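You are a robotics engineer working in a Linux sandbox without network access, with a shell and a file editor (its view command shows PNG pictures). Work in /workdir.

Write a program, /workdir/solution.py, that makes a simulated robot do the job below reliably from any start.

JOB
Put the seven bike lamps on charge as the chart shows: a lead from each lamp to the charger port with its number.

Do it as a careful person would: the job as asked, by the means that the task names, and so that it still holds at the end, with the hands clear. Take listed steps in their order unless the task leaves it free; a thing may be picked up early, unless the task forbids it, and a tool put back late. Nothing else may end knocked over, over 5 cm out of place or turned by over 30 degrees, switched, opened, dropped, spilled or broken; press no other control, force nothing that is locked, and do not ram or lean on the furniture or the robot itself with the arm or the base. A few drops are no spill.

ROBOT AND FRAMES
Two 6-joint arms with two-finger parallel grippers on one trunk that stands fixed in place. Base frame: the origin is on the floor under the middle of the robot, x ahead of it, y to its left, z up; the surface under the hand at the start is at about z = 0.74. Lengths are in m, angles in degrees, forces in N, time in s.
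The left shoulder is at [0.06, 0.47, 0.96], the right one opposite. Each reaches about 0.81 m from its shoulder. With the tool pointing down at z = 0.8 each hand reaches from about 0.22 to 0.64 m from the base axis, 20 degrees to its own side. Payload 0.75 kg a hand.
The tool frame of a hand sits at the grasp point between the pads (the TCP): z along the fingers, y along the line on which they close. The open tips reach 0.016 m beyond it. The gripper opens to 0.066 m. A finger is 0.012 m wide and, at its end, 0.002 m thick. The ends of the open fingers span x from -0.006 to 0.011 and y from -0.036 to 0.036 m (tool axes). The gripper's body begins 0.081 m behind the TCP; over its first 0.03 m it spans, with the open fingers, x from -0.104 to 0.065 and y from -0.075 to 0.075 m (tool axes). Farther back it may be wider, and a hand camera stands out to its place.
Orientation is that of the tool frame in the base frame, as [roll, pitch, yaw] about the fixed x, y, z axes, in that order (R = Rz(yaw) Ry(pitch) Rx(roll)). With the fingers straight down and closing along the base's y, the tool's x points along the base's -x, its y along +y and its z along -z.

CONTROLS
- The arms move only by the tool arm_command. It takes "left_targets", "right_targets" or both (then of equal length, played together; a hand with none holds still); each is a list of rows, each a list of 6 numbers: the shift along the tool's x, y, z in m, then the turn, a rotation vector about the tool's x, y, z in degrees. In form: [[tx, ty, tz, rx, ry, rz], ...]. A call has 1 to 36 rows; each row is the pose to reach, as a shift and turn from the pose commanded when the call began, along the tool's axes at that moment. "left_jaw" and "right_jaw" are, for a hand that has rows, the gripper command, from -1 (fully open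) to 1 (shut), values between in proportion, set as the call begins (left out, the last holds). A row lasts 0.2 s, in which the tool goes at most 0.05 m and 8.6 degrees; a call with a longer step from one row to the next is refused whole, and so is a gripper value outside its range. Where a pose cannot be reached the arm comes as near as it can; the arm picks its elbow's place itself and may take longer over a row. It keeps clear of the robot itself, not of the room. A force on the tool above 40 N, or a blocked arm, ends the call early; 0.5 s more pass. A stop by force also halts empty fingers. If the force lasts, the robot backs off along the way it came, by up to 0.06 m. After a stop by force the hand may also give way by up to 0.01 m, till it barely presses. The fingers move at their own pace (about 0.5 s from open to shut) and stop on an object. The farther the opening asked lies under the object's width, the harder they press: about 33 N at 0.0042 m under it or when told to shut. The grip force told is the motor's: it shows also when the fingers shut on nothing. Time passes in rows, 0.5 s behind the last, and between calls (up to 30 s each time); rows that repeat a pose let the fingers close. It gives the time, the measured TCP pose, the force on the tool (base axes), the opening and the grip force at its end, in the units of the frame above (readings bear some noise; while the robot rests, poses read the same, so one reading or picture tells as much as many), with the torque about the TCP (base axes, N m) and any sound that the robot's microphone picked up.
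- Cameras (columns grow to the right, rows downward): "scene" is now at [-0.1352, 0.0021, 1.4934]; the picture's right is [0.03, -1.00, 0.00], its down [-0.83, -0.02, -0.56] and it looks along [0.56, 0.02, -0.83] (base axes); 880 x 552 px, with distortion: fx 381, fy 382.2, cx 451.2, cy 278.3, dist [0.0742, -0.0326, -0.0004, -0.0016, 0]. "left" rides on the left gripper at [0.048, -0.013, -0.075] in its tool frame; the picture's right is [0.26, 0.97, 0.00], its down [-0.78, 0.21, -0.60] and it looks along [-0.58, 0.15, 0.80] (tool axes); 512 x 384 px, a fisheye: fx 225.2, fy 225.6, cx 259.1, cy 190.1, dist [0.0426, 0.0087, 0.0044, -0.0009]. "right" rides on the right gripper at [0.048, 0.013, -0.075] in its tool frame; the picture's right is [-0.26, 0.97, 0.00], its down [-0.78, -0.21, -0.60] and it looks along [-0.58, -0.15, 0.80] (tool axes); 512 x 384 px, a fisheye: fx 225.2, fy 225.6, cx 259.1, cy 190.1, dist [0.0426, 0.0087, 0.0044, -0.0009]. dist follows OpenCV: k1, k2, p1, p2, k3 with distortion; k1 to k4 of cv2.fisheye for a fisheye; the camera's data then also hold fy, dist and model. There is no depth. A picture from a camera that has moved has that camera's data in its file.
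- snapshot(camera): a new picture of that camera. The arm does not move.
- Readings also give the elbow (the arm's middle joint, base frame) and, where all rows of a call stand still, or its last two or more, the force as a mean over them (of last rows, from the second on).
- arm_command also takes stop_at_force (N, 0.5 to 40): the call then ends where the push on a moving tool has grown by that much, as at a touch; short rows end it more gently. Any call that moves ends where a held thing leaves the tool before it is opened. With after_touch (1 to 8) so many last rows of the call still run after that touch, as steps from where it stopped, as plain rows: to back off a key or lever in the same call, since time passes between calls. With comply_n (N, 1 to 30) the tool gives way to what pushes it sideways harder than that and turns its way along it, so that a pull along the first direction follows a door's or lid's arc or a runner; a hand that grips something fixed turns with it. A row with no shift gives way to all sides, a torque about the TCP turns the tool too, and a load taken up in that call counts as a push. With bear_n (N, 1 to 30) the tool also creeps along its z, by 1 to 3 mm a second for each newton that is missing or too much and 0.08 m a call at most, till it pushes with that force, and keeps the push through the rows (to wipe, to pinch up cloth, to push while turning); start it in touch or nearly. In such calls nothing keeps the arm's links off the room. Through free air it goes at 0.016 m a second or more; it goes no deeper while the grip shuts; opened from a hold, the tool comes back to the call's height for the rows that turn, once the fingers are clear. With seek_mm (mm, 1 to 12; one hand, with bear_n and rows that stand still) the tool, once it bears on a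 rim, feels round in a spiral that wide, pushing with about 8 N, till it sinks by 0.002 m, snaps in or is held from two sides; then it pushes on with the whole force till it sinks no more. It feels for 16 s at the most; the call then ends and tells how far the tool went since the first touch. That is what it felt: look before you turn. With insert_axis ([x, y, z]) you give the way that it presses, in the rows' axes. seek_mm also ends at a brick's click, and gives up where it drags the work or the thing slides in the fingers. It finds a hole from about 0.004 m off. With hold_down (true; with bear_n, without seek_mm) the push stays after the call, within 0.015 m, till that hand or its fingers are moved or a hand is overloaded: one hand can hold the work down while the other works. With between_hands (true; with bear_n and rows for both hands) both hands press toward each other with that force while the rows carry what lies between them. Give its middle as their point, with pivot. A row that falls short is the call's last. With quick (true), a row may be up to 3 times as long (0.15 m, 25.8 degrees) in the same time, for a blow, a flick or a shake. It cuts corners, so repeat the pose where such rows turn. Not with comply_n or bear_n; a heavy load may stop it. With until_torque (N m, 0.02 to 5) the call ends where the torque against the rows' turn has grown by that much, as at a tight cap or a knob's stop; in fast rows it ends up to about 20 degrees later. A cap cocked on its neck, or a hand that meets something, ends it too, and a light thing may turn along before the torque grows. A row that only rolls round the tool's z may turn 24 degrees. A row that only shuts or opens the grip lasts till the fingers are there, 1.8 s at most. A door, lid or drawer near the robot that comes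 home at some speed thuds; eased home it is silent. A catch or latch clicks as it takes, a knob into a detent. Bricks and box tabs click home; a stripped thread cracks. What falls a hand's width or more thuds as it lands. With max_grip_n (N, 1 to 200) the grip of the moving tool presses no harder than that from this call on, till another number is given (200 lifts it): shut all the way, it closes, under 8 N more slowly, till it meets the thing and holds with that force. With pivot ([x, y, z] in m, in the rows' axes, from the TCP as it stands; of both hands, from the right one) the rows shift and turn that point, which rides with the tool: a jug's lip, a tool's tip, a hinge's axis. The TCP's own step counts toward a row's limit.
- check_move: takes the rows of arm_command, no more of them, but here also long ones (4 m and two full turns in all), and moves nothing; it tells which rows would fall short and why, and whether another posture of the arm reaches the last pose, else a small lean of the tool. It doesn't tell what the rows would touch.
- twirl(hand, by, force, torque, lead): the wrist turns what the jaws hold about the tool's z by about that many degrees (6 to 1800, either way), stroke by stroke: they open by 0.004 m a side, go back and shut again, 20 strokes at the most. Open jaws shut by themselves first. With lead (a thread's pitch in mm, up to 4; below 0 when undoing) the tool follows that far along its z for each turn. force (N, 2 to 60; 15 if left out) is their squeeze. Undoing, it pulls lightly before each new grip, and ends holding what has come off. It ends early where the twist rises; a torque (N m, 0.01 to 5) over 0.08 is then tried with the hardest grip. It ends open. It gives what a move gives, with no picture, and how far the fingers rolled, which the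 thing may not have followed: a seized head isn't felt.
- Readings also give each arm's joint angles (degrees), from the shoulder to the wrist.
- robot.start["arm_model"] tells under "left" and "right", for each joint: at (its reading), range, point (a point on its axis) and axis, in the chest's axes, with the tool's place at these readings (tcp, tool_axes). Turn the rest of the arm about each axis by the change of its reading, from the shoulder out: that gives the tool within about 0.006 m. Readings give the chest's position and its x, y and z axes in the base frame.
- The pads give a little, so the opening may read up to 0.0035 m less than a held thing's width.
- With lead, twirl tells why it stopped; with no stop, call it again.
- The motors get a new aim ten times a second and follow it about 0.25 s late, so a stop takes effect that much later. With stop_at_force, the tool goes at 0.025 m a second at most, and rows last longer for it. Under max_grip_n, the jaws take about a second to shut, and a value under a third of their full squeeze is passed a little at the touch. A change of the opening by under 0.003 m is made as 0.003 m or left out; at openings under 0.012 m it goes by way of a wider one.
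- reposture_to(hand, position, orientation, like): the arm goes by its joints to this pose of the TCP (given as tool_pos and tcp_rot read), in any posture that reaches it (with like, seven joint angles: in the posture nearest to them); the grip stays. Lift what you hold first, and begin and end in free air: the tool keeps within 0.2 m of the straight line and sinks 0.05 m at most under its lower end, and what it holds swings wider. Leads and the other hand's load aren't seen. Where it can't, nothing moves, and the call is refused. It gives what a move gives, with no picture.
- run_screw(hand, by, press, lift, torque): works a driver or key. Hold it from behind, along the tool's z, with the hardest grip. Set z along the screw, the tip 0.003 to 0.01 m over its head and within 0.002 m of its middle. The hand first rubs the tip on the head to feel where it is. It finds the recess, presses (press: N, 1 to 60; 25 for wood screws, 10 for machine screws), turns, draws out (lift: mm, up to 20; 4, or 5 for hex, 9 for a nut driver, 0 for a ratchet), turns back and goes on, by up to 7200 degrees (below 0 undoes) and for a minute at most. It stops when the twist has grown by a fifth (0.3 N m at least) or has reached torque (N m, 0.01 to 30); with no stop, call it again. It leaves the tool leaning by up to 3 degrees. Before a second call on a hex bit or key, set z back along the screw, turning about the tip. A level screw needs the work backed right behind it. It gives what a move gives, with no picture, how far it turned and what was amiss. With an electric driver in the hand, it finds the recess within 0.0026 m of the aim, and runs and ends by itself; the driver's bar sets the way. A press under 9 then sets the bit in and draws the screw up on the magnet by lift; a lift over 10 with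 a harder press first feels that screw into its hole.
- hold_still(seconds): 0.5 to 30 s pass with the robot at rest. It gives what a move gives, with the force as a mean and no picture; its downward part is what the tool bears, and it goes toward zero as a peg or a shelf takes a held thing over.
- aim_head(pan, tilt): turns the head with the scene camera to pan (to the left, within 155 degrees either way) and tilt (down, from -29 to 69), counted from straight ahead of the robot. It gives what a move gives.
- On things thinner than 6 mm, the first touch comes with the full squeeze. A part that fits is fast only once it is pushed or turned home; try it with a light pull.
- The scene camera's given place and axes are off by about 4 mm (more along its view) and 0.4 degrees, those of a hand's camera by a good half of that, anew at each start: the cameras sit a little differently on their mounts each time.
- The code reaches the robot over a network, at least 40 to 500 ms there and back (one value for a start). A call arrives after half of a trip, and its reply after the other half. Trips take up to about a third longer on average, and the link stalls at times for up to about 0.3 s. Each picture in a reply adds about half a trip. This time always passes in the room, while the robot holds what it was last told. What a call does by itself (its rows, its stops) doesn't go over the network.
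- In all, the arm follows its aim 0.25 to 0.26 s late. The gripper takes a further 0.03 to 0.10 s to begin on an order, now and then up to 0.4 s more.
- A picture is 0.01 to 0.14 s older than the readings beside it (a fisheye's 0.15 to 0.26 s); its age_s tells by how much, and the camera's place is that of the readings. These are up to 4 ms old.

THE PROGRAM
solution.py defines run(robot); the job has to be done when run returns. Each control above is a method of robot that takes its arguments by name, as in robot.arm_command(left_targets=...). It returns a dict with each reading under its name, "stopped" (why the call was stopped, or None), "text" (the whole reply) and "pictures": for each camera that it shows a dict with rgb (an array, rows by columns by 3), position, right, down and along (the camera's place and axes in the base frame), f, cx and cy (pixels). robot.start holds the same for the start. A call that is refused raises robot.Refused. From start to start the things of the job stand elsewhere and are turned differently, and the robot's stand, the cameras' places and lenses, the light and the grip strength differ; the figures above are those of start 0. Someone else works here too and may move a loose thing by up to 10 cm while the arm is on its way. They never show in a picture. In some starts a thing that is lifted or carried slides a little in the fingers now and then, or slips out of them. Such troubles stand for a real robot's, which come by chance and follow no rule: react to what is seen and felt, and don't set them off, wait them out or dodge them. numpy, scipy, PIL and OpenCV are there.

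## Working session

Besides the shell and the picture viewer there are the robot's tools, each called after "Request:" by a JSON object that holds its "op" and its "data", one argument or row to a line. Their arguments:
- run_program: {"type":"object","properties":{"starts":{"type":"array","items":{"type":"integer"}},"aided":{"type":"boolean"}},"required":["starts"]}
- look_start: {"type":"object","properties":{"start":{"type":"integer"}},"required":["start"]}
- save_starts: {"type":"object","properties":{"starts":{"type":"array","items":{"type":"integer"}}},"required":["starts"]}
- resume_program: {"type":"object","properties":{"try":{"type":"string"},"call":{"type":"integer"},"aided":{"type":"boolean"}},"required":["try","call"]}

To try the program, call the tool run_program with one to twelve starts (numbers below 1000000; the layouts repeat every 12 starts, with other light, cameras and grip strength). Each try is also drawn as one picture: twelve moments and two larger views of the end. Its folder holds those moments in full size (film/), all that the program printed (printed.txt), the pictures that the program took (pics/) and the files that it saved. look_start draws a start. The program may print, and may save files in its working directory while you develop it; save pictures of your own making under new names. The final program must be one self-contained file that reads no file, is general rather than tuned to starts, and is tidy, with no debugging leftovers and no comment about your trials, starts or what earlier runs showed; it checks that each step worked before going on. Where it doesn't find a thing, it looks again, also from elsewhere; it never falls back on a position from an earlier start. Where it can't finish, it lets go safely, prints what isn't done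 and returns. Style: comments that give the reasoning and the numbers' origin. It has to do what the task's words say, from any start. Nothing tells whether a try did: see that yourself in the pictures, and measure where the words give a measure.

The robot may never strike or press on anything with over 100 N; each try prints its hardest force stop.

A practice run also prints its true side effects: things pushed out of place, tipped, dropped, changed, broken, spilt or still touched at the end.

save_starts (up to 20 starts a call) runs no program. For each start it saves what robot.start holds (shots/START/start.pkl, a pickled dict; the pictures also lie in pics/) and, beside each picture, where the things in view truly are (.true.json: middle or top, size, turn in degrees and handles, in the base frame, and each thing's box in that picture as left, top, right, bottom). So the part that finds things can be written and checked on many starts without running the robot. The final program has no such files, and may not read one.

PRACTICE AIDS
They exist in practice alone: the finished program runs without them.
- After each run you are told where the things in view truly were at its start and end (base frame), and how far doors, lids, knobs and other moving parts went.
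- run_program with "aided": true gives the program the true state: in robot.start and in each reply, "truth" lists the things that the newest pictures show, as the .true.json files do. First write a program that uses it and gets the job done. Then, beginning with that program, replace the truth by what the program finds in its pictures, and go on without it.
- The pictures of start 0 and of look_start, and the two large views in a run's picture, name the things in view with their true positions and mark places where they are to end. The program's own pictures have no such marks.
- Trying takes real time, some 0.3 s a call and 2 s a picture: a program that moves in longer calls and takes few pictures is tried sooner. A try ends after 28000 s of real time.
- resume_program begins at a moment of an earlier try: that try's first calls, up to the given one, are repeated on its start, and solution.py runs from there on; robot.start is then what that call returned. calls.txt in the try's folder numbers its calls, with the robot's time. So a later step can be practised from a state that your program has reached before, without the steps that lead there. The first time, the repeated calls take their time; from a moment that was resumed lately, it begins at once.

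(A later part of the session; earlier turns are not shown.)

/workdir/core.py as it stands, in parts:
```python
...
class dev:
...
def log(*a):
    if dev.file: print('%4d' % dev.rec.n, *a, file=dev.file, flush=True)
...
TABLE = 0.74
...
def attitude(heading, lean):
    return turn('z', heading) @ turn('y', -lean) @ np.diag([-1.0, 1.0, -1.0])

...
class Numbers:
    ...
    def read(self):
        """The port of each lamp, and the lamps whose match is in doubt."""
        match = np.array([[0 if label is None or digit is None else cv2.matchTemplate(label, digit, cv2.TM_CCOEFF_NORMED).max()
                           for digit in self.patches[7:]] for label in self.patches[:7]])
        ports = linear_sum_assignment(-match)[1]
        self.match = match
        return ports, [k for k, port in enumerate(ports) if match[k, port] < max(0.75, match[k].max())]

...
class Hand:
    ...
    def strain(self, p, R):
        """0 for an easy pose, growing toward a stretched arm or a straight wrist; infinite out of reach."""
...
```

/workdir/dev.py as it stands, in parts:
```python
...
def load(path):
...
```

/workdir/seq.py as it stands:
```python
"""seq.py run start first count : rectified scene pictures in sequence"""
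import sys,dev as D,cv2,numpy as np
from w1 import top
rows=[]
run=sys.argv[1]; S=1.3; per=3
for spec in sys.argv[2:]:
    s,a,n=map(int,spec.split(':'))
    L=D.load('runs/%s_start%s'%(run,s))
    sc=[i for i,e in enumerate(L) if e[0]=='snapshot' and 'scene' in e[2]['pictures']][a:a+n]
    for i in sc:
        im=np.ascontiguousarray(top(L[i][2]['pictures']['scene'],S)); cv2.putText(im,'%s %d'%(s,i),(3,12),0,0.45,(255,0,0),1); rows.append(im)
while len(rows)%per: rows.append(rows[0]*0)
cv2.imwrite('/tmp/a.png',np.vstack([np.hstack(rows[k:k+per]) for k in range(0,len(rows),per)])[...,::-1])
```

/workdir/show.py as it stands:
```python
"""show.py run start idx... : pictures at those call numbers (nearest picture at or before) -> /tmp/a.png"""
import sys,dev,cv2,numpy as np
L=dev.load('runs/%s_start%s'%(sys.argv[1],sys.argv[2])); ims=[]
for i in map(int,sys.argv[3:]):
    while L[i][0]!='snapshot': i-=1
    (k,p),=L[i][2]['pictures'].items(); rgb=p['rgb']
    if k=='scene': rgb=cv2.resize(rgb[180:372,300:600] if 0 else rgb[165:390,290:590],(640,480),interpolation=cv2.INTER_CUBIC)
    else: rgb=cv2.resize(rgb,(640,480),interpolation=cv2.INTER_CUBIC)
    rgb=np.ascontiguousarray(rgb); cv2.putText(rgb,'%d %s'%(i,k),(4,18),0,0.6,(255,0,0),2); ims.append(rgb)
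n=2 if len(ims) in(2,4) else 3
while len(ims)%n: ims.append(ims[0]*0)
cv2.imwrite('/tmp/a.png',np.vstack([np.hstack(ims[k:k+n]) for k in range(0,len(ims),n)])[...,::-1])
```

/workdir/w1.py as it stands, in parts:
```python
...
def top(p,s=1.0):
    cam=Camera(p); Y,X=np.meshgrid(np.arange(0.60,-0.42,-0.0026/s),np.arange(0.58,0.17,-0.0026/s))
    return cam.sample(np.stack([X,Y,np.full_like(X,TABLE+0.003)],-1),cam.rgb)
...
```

```bash
cd /workdir && grep -n -E "connect|shift|take off|spot|tip|hover|ROOM" runs/018_start66/log.txt | sed -e 's/Grip([^)]*)[^)]*)//; s/np.float64//g; s/Grip([^)]*)//' | cut -d: -f2- | cut -c1-150 | awk '/socket 11 attempt 0/{f=1} f' | head -48
```

```text
 680 == connect small flat socket 11 attempt 0 t 1026.9 real 5166
 682 -- shift small flat None
 684 hover right small flat  match 0.95 [-1.   0.2 -0.2] at [481.8 -32.5  10.1] [4, 12, 13, 18, 19]
 687 take off [-2.   4.7 -2.7] dz 3.2 gap 11.9
 687 spot 1.2 [ 420.  -118.    -0.1] None
 692 == connect small flat socket 11 attempt 1 t 1043.9 real 5271
 696 hover right small flat  match 0.85 [ 1.  -1.3  0.9] at [ 439.2 -122.9  -11.1] [11, 13]
 696 -- shift small flat None
 698 hover right small flat  match 0.85 [ 0.4 -0.  -1.6] at [ 439.6 -122.9  -12.7] [11, 13]
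 701 take off [-0.4  1.9 -0. ] dz 0.1 gap 14.0
 701 spot 1.0 [ 420.  -202.    -0.1] None
 706 == connect small flat socket 11 attempt 2 t 1062.5 real 5365
 710 hover right small flat  match 0.85 [ 2.6 -2.7 -0.6] at [ 412.6 -206.1  -40.6] [13]
 713 take off [ 0.1  1.8 -0.4] dz 0.3 gap 7.8
 713    tip 40
 713 spot 0.8 [ 444.  -250.    -0.1] None
 718 == connect small flat socket 11 attempt 3 t 1081.0 real 5478
 722 hover right small flat  match 0.88 [ 1.5 -1.7 -0.4] at [ 450.3 -226.3  -20.5] [13]
 722 -- shift small flat None
 724 hover right small flat  match 0.87 [ 0.6 -0.3  0.3] at [ 450.9 -226.6  -20.3] [13]
 727 take off [-0.4  1.5 -0.2] dz 0.4 gap 7.8
 727 spot 1.3 [ 444.  -262.    -0.1] None
 732 == connect small flat socket 11 attempt 4 t 1100.4 real 5577
 738 hover right small flat  match 0.88 [ 1.1 -1.1 -2.1] at [ 429.7 -258.7  -41.3] []
 741 take off [-0.2  0.8  0. ] dz 0.0 gap 7.8
 741    tip -40
 741 spot 1.4 [ 444.  -298.    -0.1] None
 746 == connect small flat socket 11 attempt 5 t 1121.3 real 5699
 750 hover right small flat  match 0.91 [ 2.  -2.  -1.1] at [ 445.6 -276.4  -29.9] []
 753 take off [ 0.3  1.  -0.2] dz 0.1 gap 7.8
 753    tip 40
 753 spot 1.7 [ 444.  -310.    -0.1] None
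 758 == connect small flat socket 11 attempt 6 t 1140.0 real 5799
 766 hover right small flat  match 0.91 [ 1.4 -0.6 -1.7] at [ 447.1 -294.6  -31.3] []
 769 take off [-0.3  3.  -0.1] dz 0.2 gap 7.8
 769    tip -40
 769 spot 2.0 [ 336.  -190.    -0.1] None
 774 == connect small flat socket 11 attempt 7 t 1164.0 real 5928
 784 hover right small flat  match 0.87 [ 1.8 -1.3 -0.3] at [ 329.3 -207.8  -40.5] []
 787 take off [-1.6  0.   0.4] dz 0.1 gap 7.8
 787    tip 40
 787 spot 0.9 [ 408.  -202.    -0.1] None
 792 == connect small flat socket 13 attempt 0 t 1191.2 real 6054
 795 -- shift small flat None
 797 hover left small flat  match 0.95 [-1.5  0.5 -0.2] at [429.9 468.5  -0.6] []
 800 take off [ 0.9  2.8 -0.3] dz 0.2 gap 11.9
 800 spot 3.7 [300.   38.   -0.1] None
 805 == connect small flat socket 13 attempt 1 t 1213.5 real 6154
```

```bash
cd /workdir && python show.py 018 66 682 694 696 708 710 720 734 748 776
```

```text
(no output)
```

View /tmp/a.png

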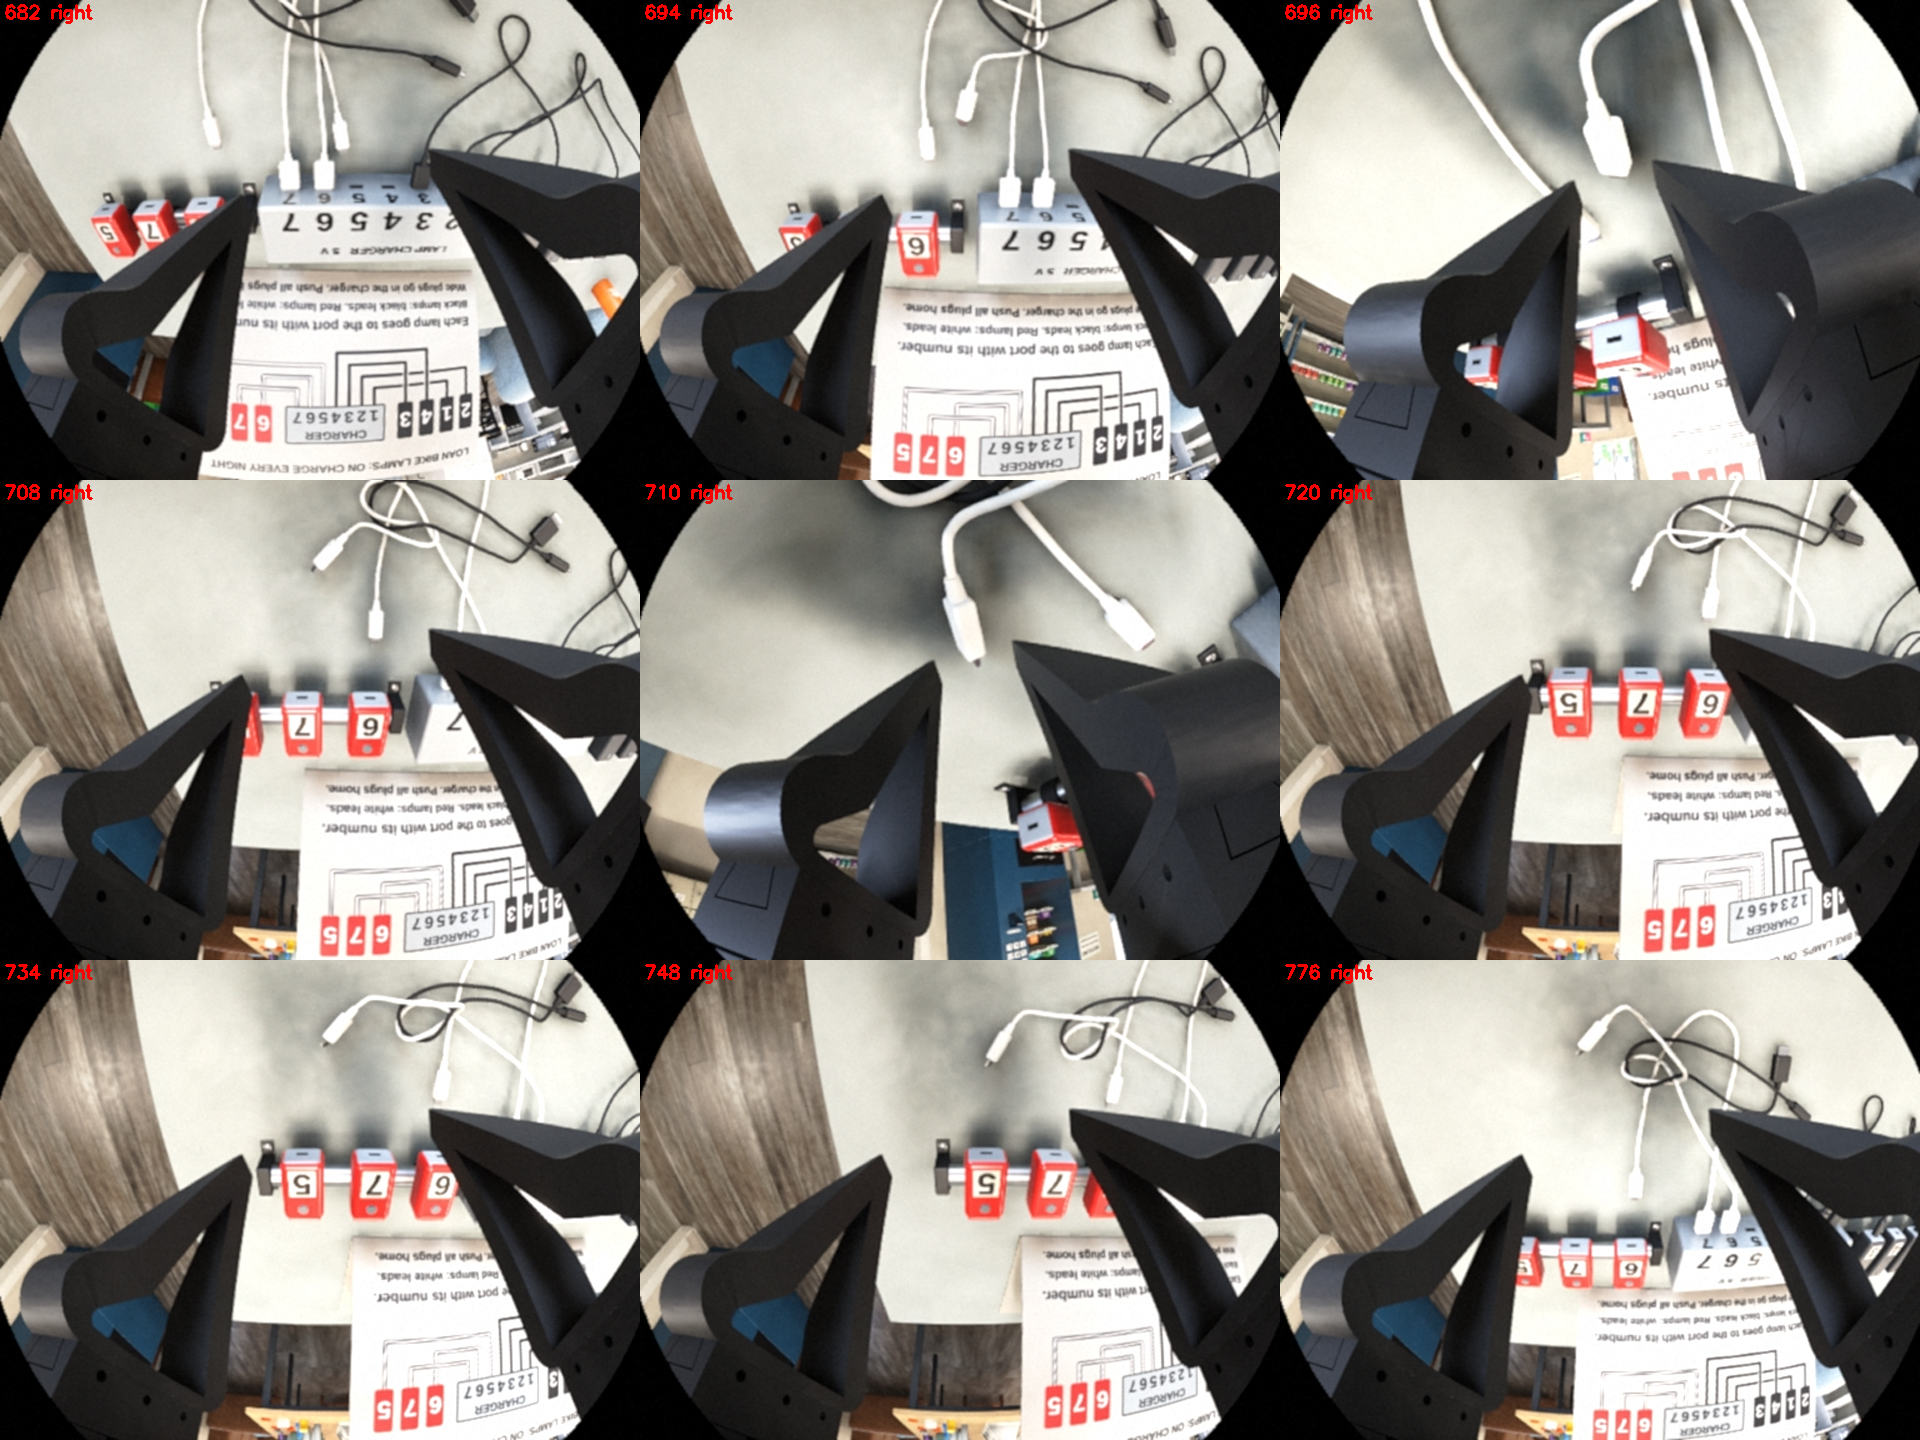

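```bash
cd /workdir && cat > w2.py <<'E'
import sys,dev,cv2,numpy as np,re
run=sys.argv[1]; ims=[]; mode=sys.argv[2]
for s in sys.argv[3:]:
    t=open('runs/%s_start%s/log.txt'%(run,s)).read().split('\n')
    k=[i for i,l in enumerate(t) if 'socket 13 attempt 0' in l]
    if not k: continue
    views=[int(l.split()[0]) for l in t[k[0]:] if ' view ' in l]
    if mode=='b':
        k1=[i for i,l in enumerate(t) if 'socket 13 attempt 1' in l][0]
        views=[int(l.split()[0]) for l in t[k1:] if ' view ' in l]
    L=dev.load('runs/%s_start%s'%(run,s)); i=views[0]
    (kk,p),=L[i][2]['pictures'].items(); rgb=np.ascontiguousarray(cv2.resize(p['rgb'][:230,20:500],(640,307),interpolation=cv2.INTER_CUBIC))
    cv2.putText(rgb,'%s %d %s'%(s,i,kk),(4,18),0,0.6,(255,0,0),2); ims.append(rgb); del L
n=3
while len(ims)%n: ims.append(ims[0]*0)
cv2.imwrite('/tmp/a.png',np.vstack([np.hstack(ims[k:k+n]) for k in range(0,len(ims),n)])[...,::-1])
E
python w2.py 019 a 78 79 80 81 82 83 84 85 86 88 89; cp /tmp/a.png /tmp/b.png; python w2.py 019 b 78 79 80 81 82 83 84 85 86 88 89
```

```text
(no output)
```

View /tmp/b.png

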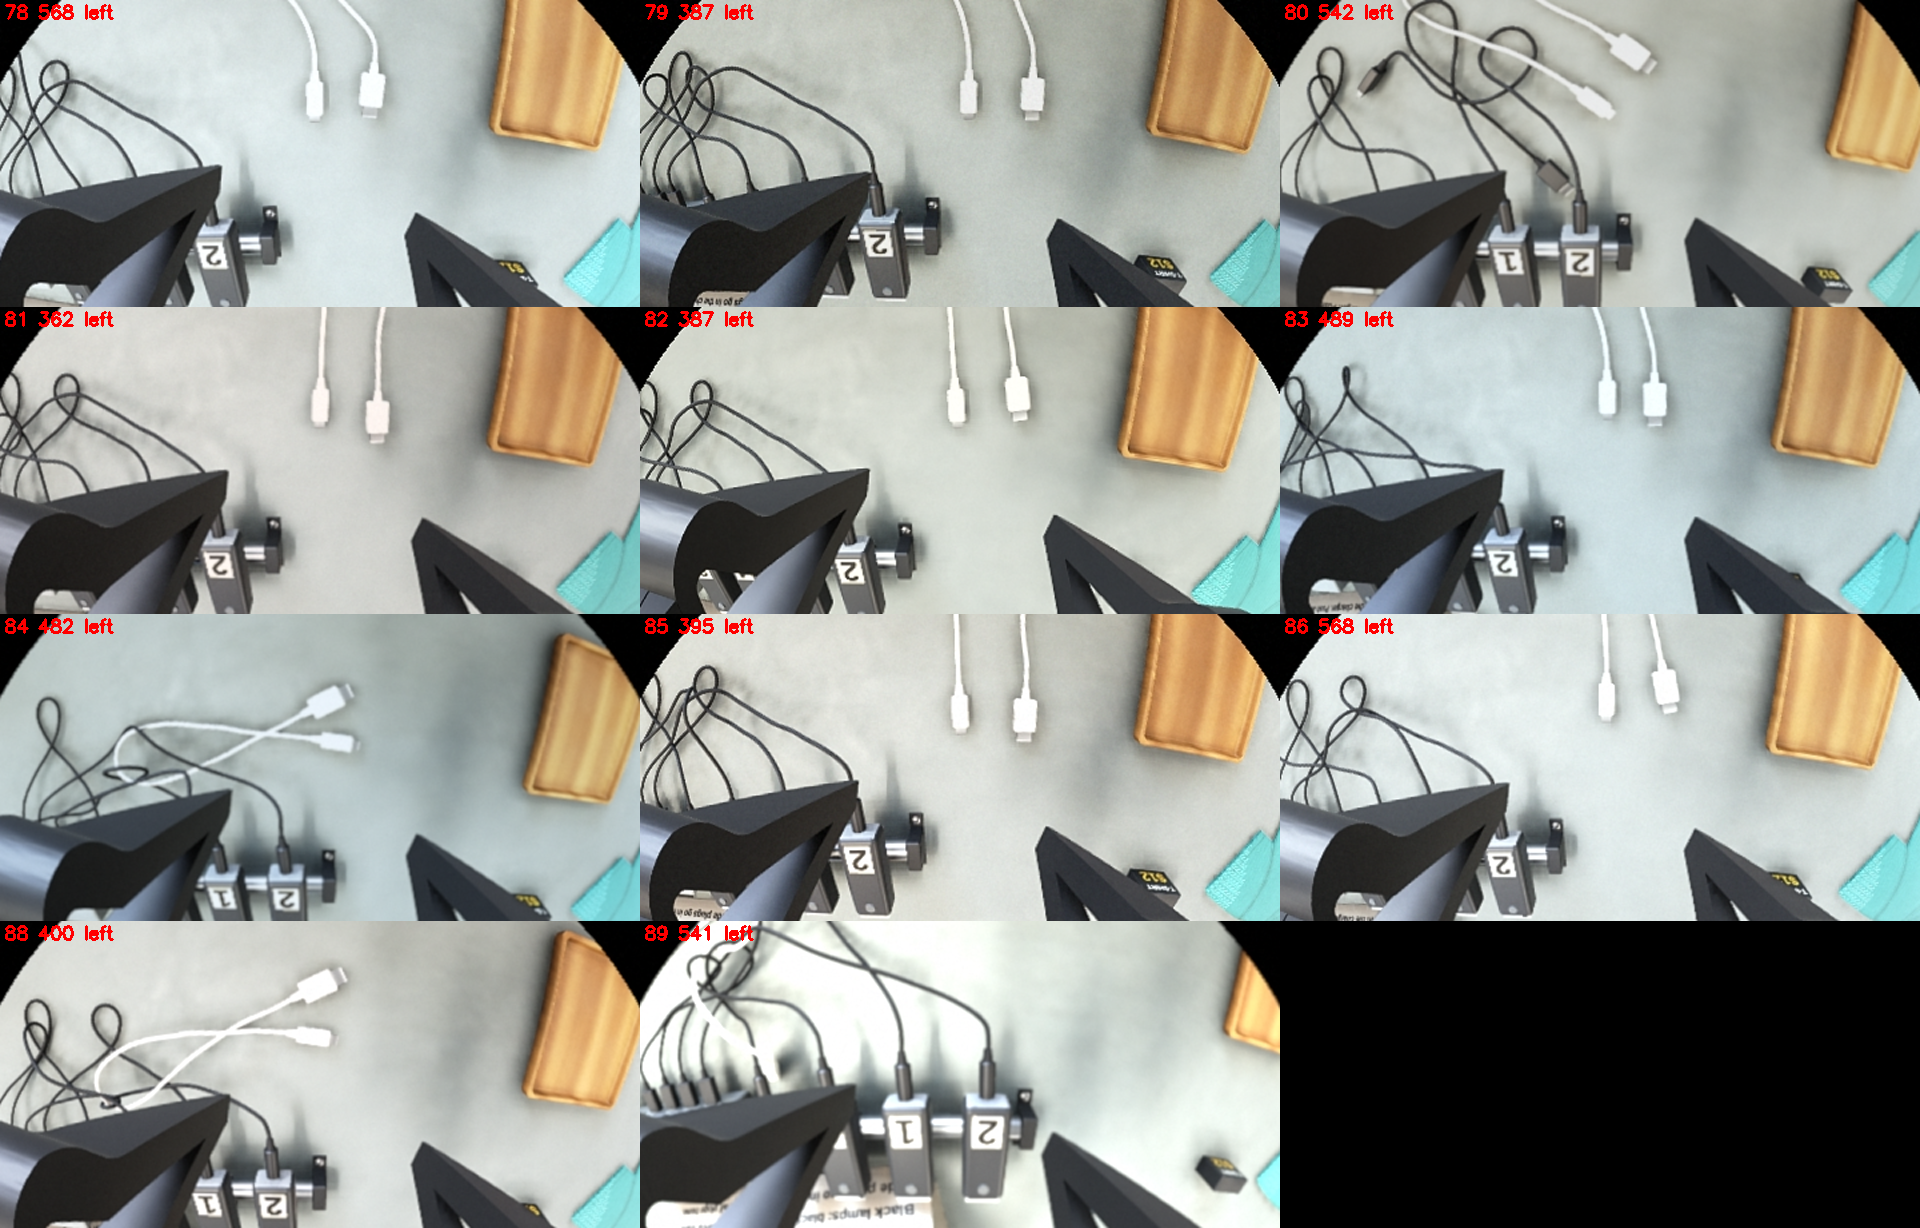

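View /tmp/a.png

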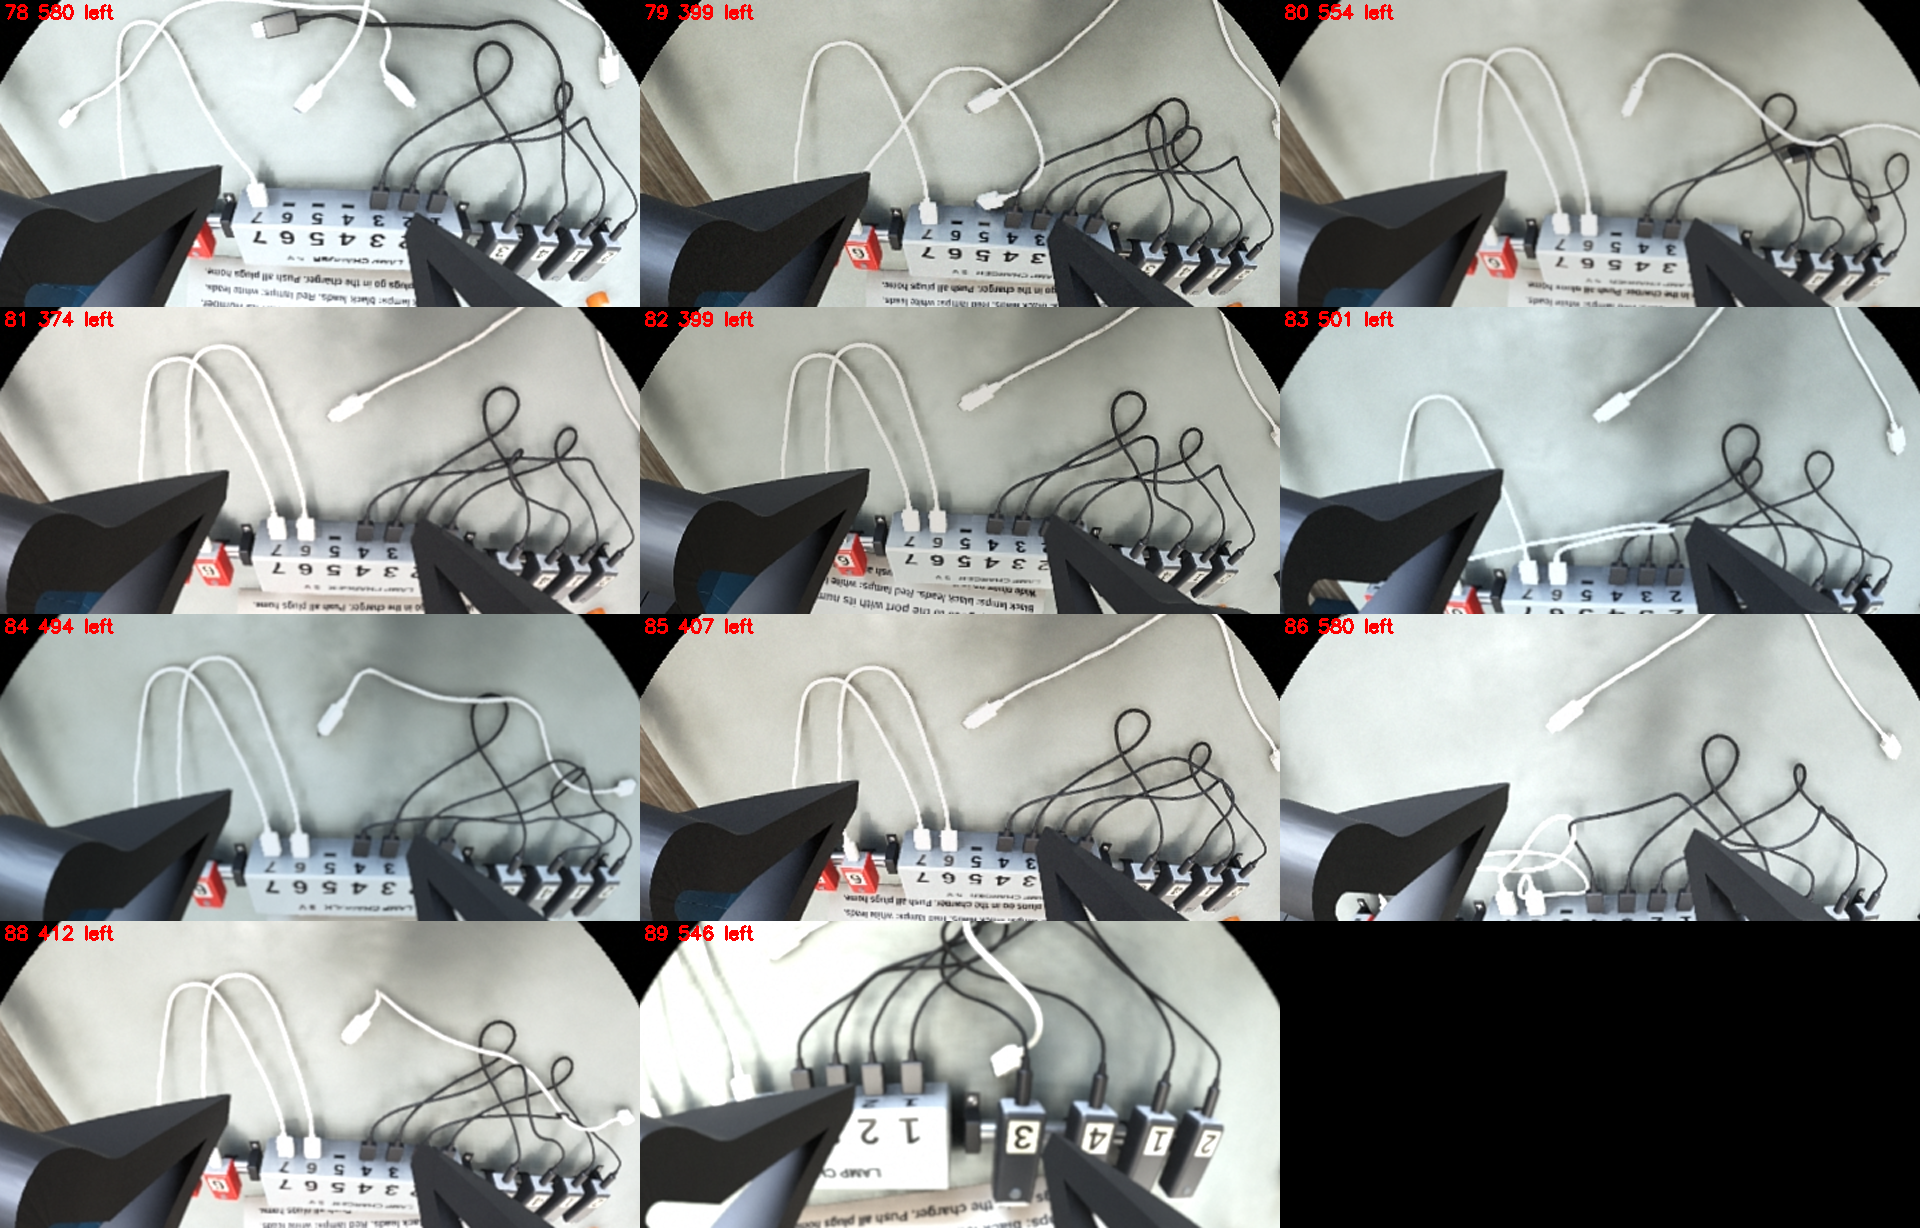

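```bash
cd /workdir && cat w1.py | head -30; python seq.py 019 84:0:6 88:0:6 80:0:6
```

```text
"""w1.py run starts... : scene pictures (rectified top view) at key moments: start, after parking, before tow, after tow, end"""
import sys,dev as D,cv2,numpy as np,re,pickle,os
from core import Camera,TABLE
def top(p,s=1.0):
    cam=Camera(p); Y,X=np.meshgrid(np.arange(0.60,-0.42,-0.0026/s),np.arange(0.58,0.17,-0.0026/s))
    return cam.sample(np.stack([X,Y,np.full_like(X,TABLE+0.003)],-1),cam.rgb)
if __name__=='__main__':
    run=sys.argv[1]; rows=[]
    for s in sys.argv[2:]:
        d='runs/%s_start%s'%(run,s); L=D.load(d); log=open(d+'/log.txt').read().split('\n')
        sc=[i for i,e in enumerate(L) if e[0]=='snapshot' and 'scene' in e[2]['pictures']]
        def at(pat): 
            return next((int(l[:4]) for l in log if re.search(pat,l)),len(L))
        c0=at('== connect'); c1=at('socket 13 attempt 0'); c2=at('socket 13 attempt 1'); c3=at('socket 4 attempt 0')
        idx=[max(i for i in sc if i<=c) for c in (c0,c1,c2,c3)]
        r=[]
        for i in idx:
            im=np.ascontiguousarray(top(L[i][2]['pictures']['scene'])); cv2.putText(im,'%s %d'%(s,i),(3,12),0,0.45,(255,0,0),1); r.append(im)
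        rows.append(np.hstack(r))
    cv2.imwrite('/tmp/a.png',np.vstack(rows)[...,::-1])
```

View /tmp/a.png

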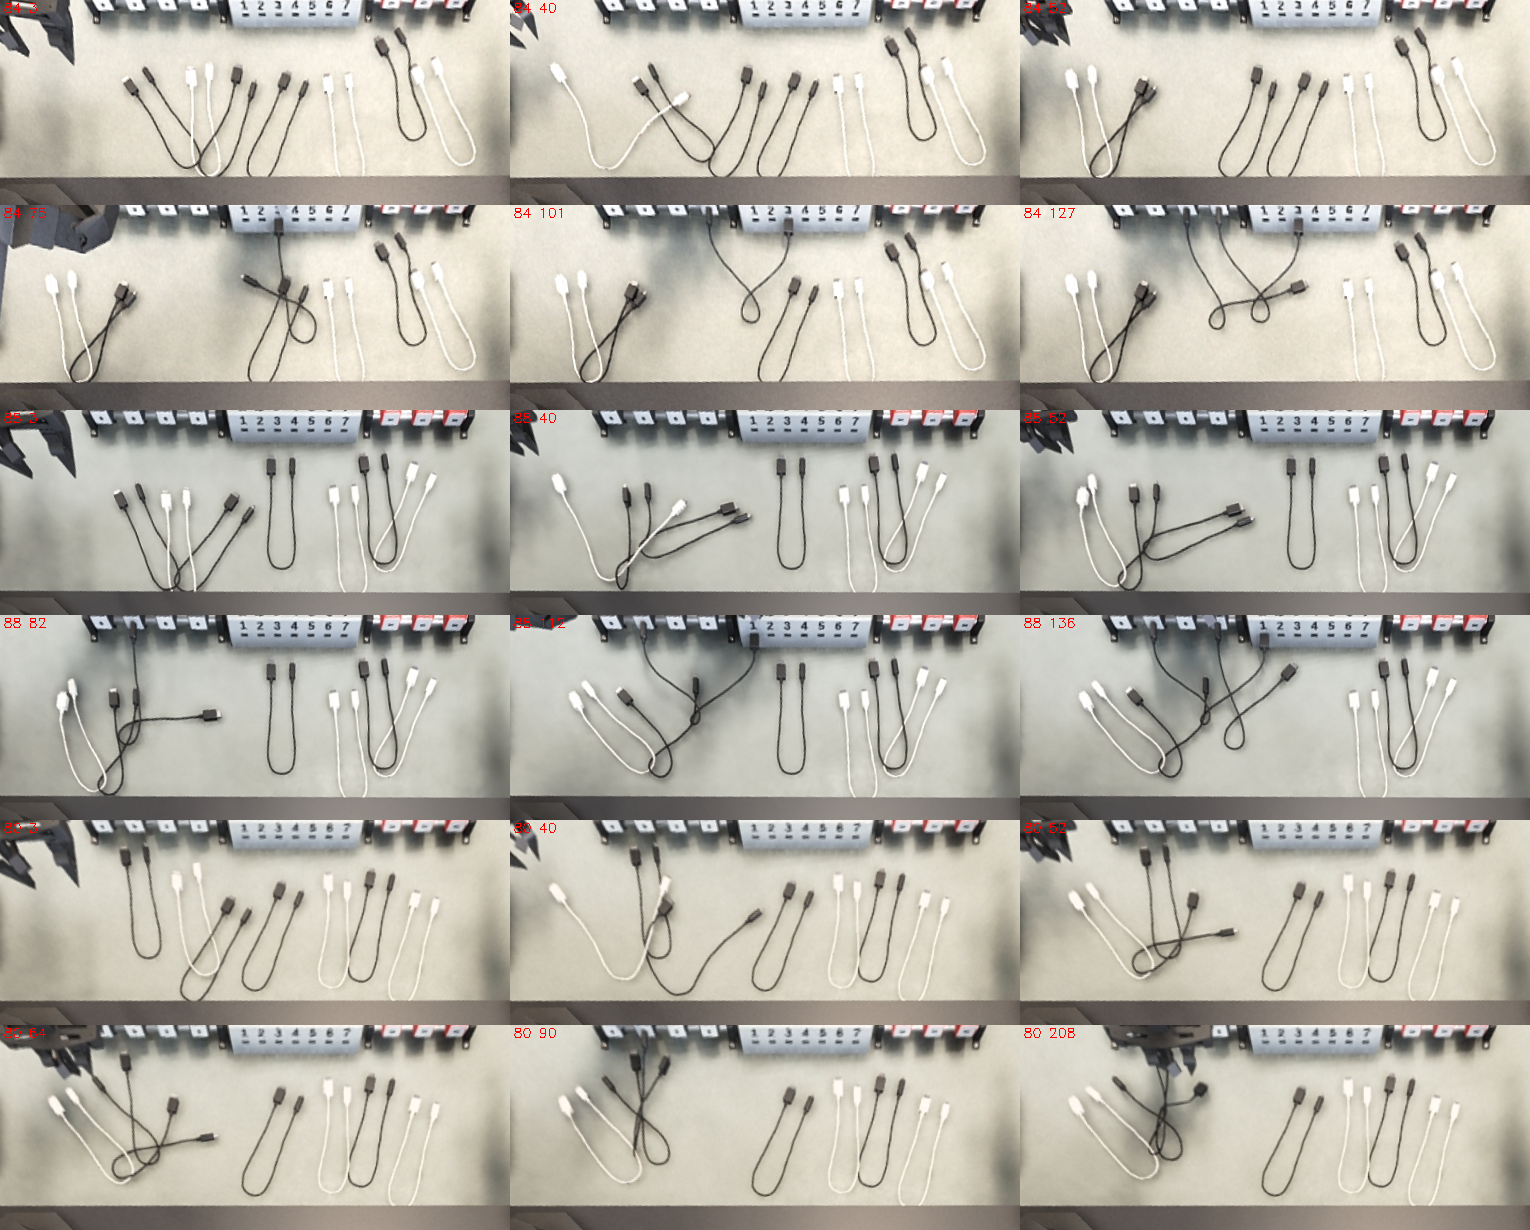

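```bash
cd /workdir && cat > lay12.py <<'E'
import dev as D,cv2,numpy as np
from core import Camera,TABLE
from w1 import top
rows=[]
for s in range(78,90):
    L=D.load('runs/019_start%d'%s)
    i=[i for i,e in enumerate(L) if e[0]=='snapshot' and 'scene' in e[2]['pictures']][0]
    im=np.ascontiguousarray(top(L[i][2]['pictures']['scene'],1.6)); cv2.putText(im,'%s L%d'%(s,s%12),(3,12),0,0.45,(255,0,0),1); rows.append(im)
cv2.imwrite('/tmp/b.png',np.vstack([np.hstack(rows[k:k+3]) for k in range(0,12,3)])[...,::-1])
E
python lay12.py; python seq.py 019 79:6:6 83:8:6 86:6:6 89:2:9
```

```text
(no output)
```

View /tmp/b.png

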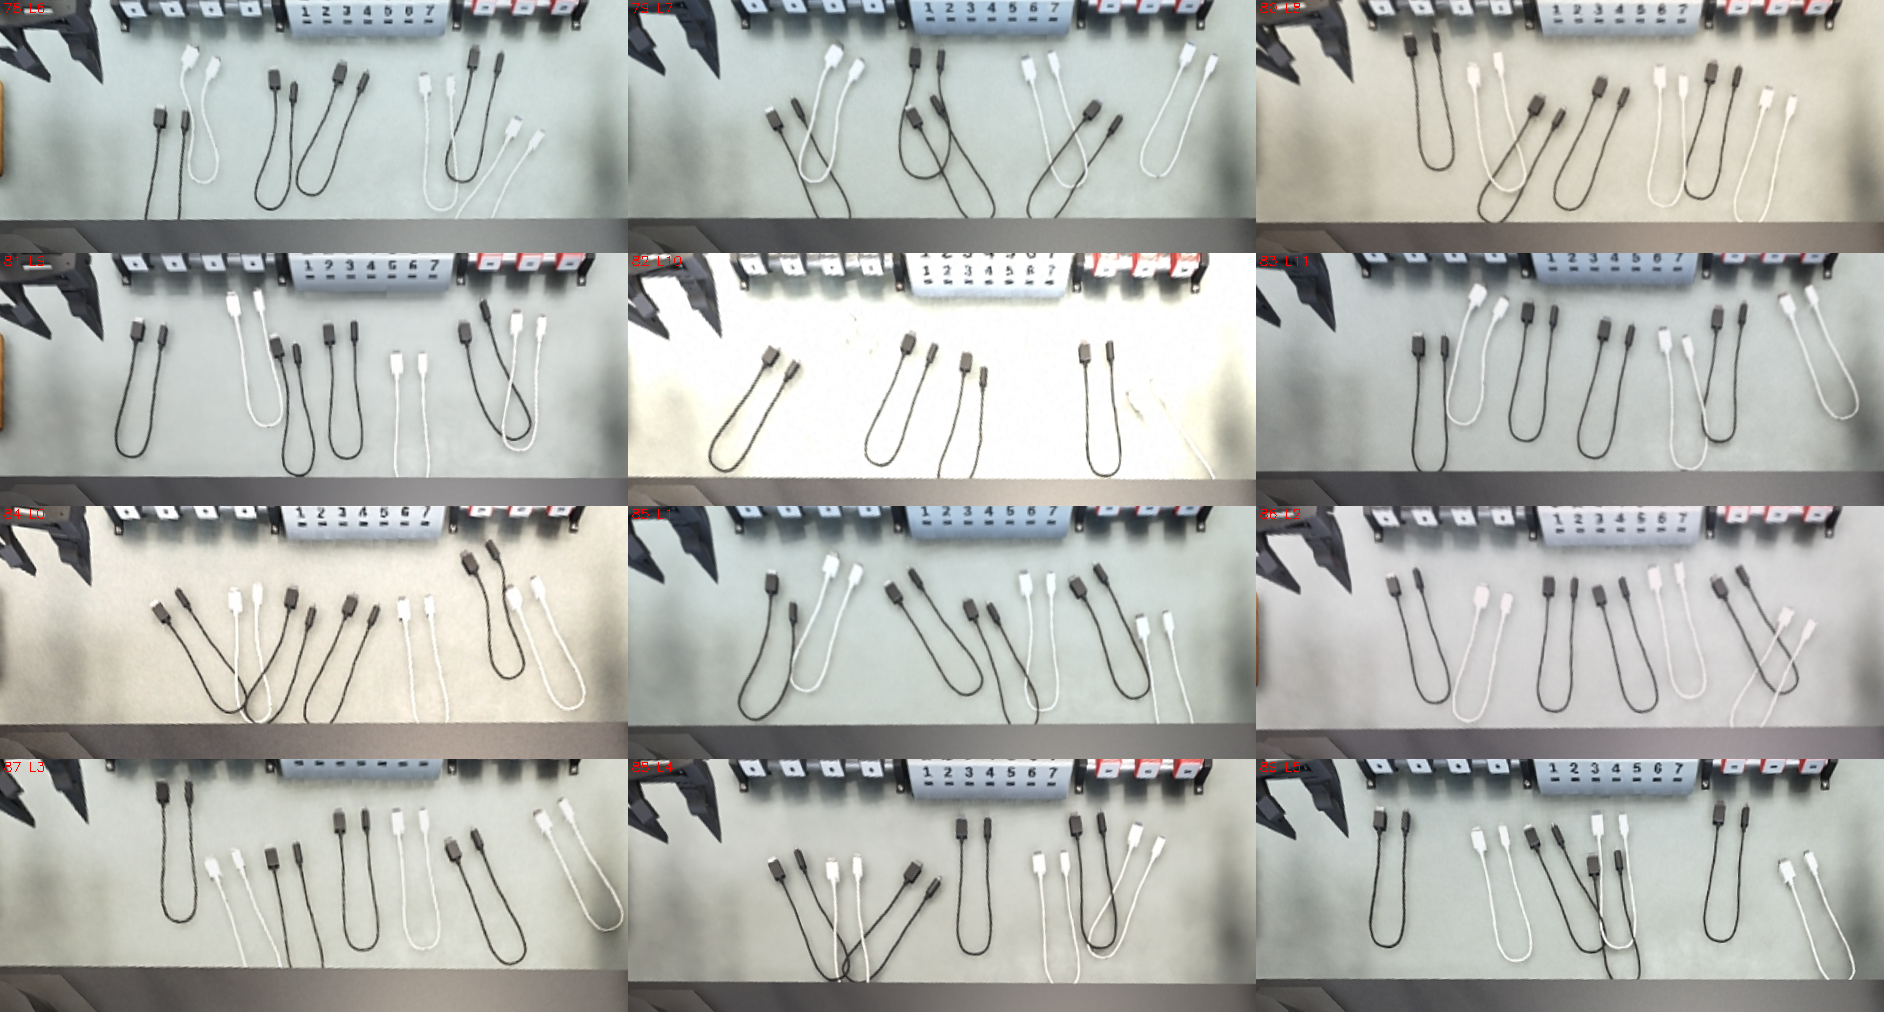

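View /tmp/a.png

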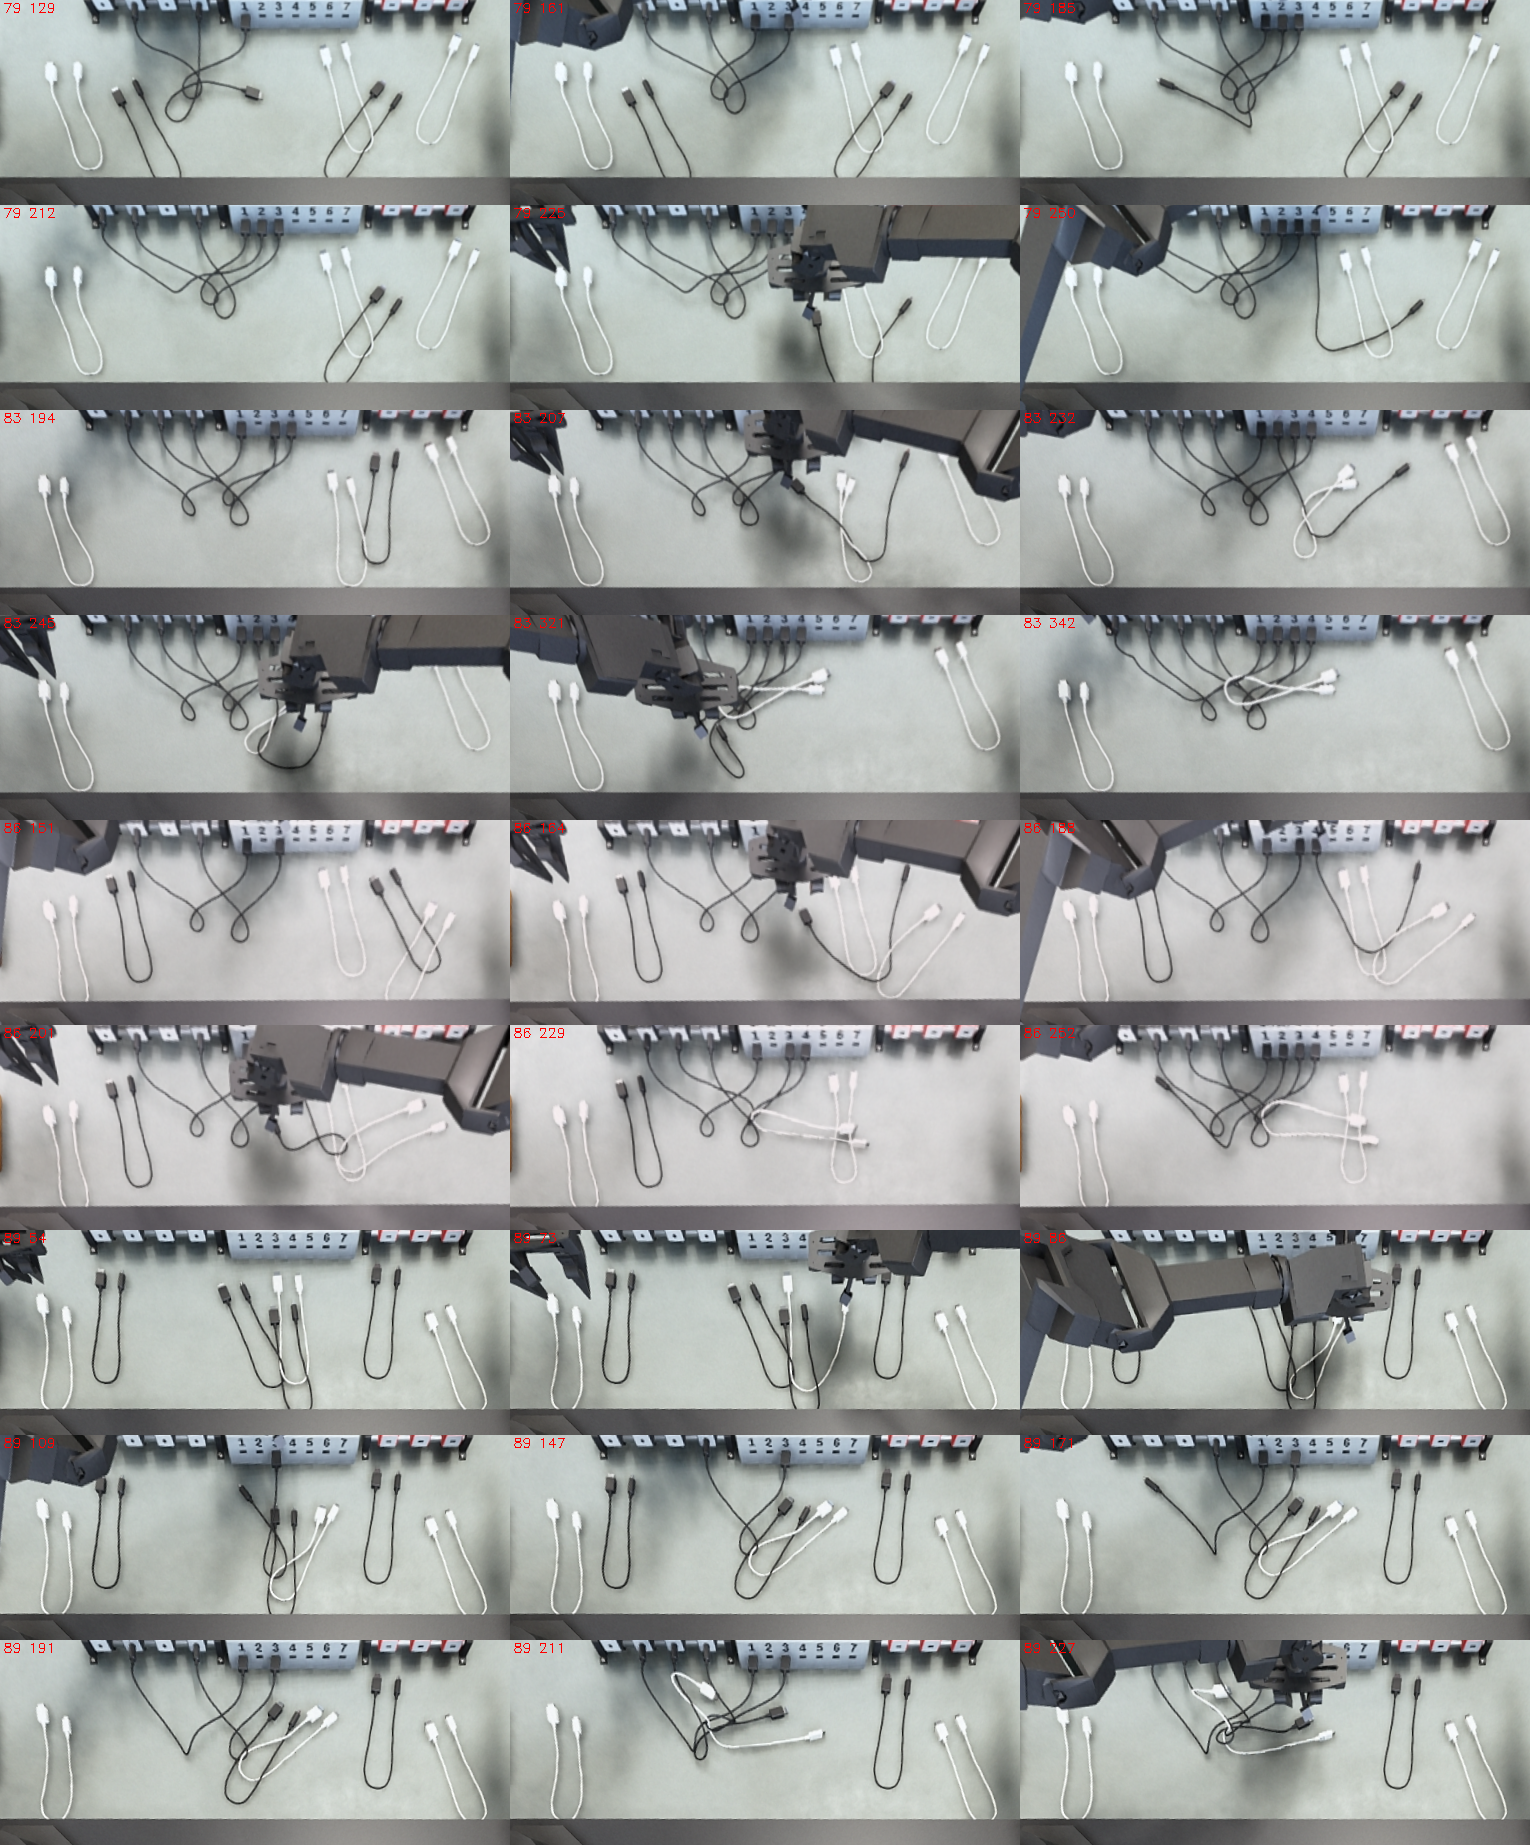

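```bash
cd /workdir
cat > /tmp/r.py <<'E'
import dev,numpy as np
from core import *
L=dev.load('runs/019_start87'); st=L[0][2]
for j in st['arm_model']['left']['joints'] if 'joints' in st['arm_model']['left'] else []: print(j)
import types
rob=types.SimpleNamespace(start=st)
for side,pts in (('left',[(0.42,0.24),(0.42,0.35),(0.45,0.47),(0.42,0.05),(0.40,-0.1)]),('right',[(0.42,-0.18),(0.42,-0.3),(0.42,-0.05),(0.42,0.06),(0.40,0.15)])):
    h=Hand(rob,side)
    for x,y in pts:
        print(side,x,y)
        for hd in (0,-25*h.sign):
            print('   ',hd,[ ('%d:%.1f'%(l,h.strain(np.array([x,y,TABLE+0.45]),attitude(hd,l)))) for l in (18,30,45,60,75)])
E
cp /tmp/r.py r_.py; python r_.py; rm r_.py
```

```text
Traceback (most recent call last):
  File "/workdir/r_.py", line 3, in <module>
    L=dev.load('runs/019_start87'); st=L[0][2]
      ^^^^^^^^
AttributeError: type object 'dev' has no attribute 'load'
```

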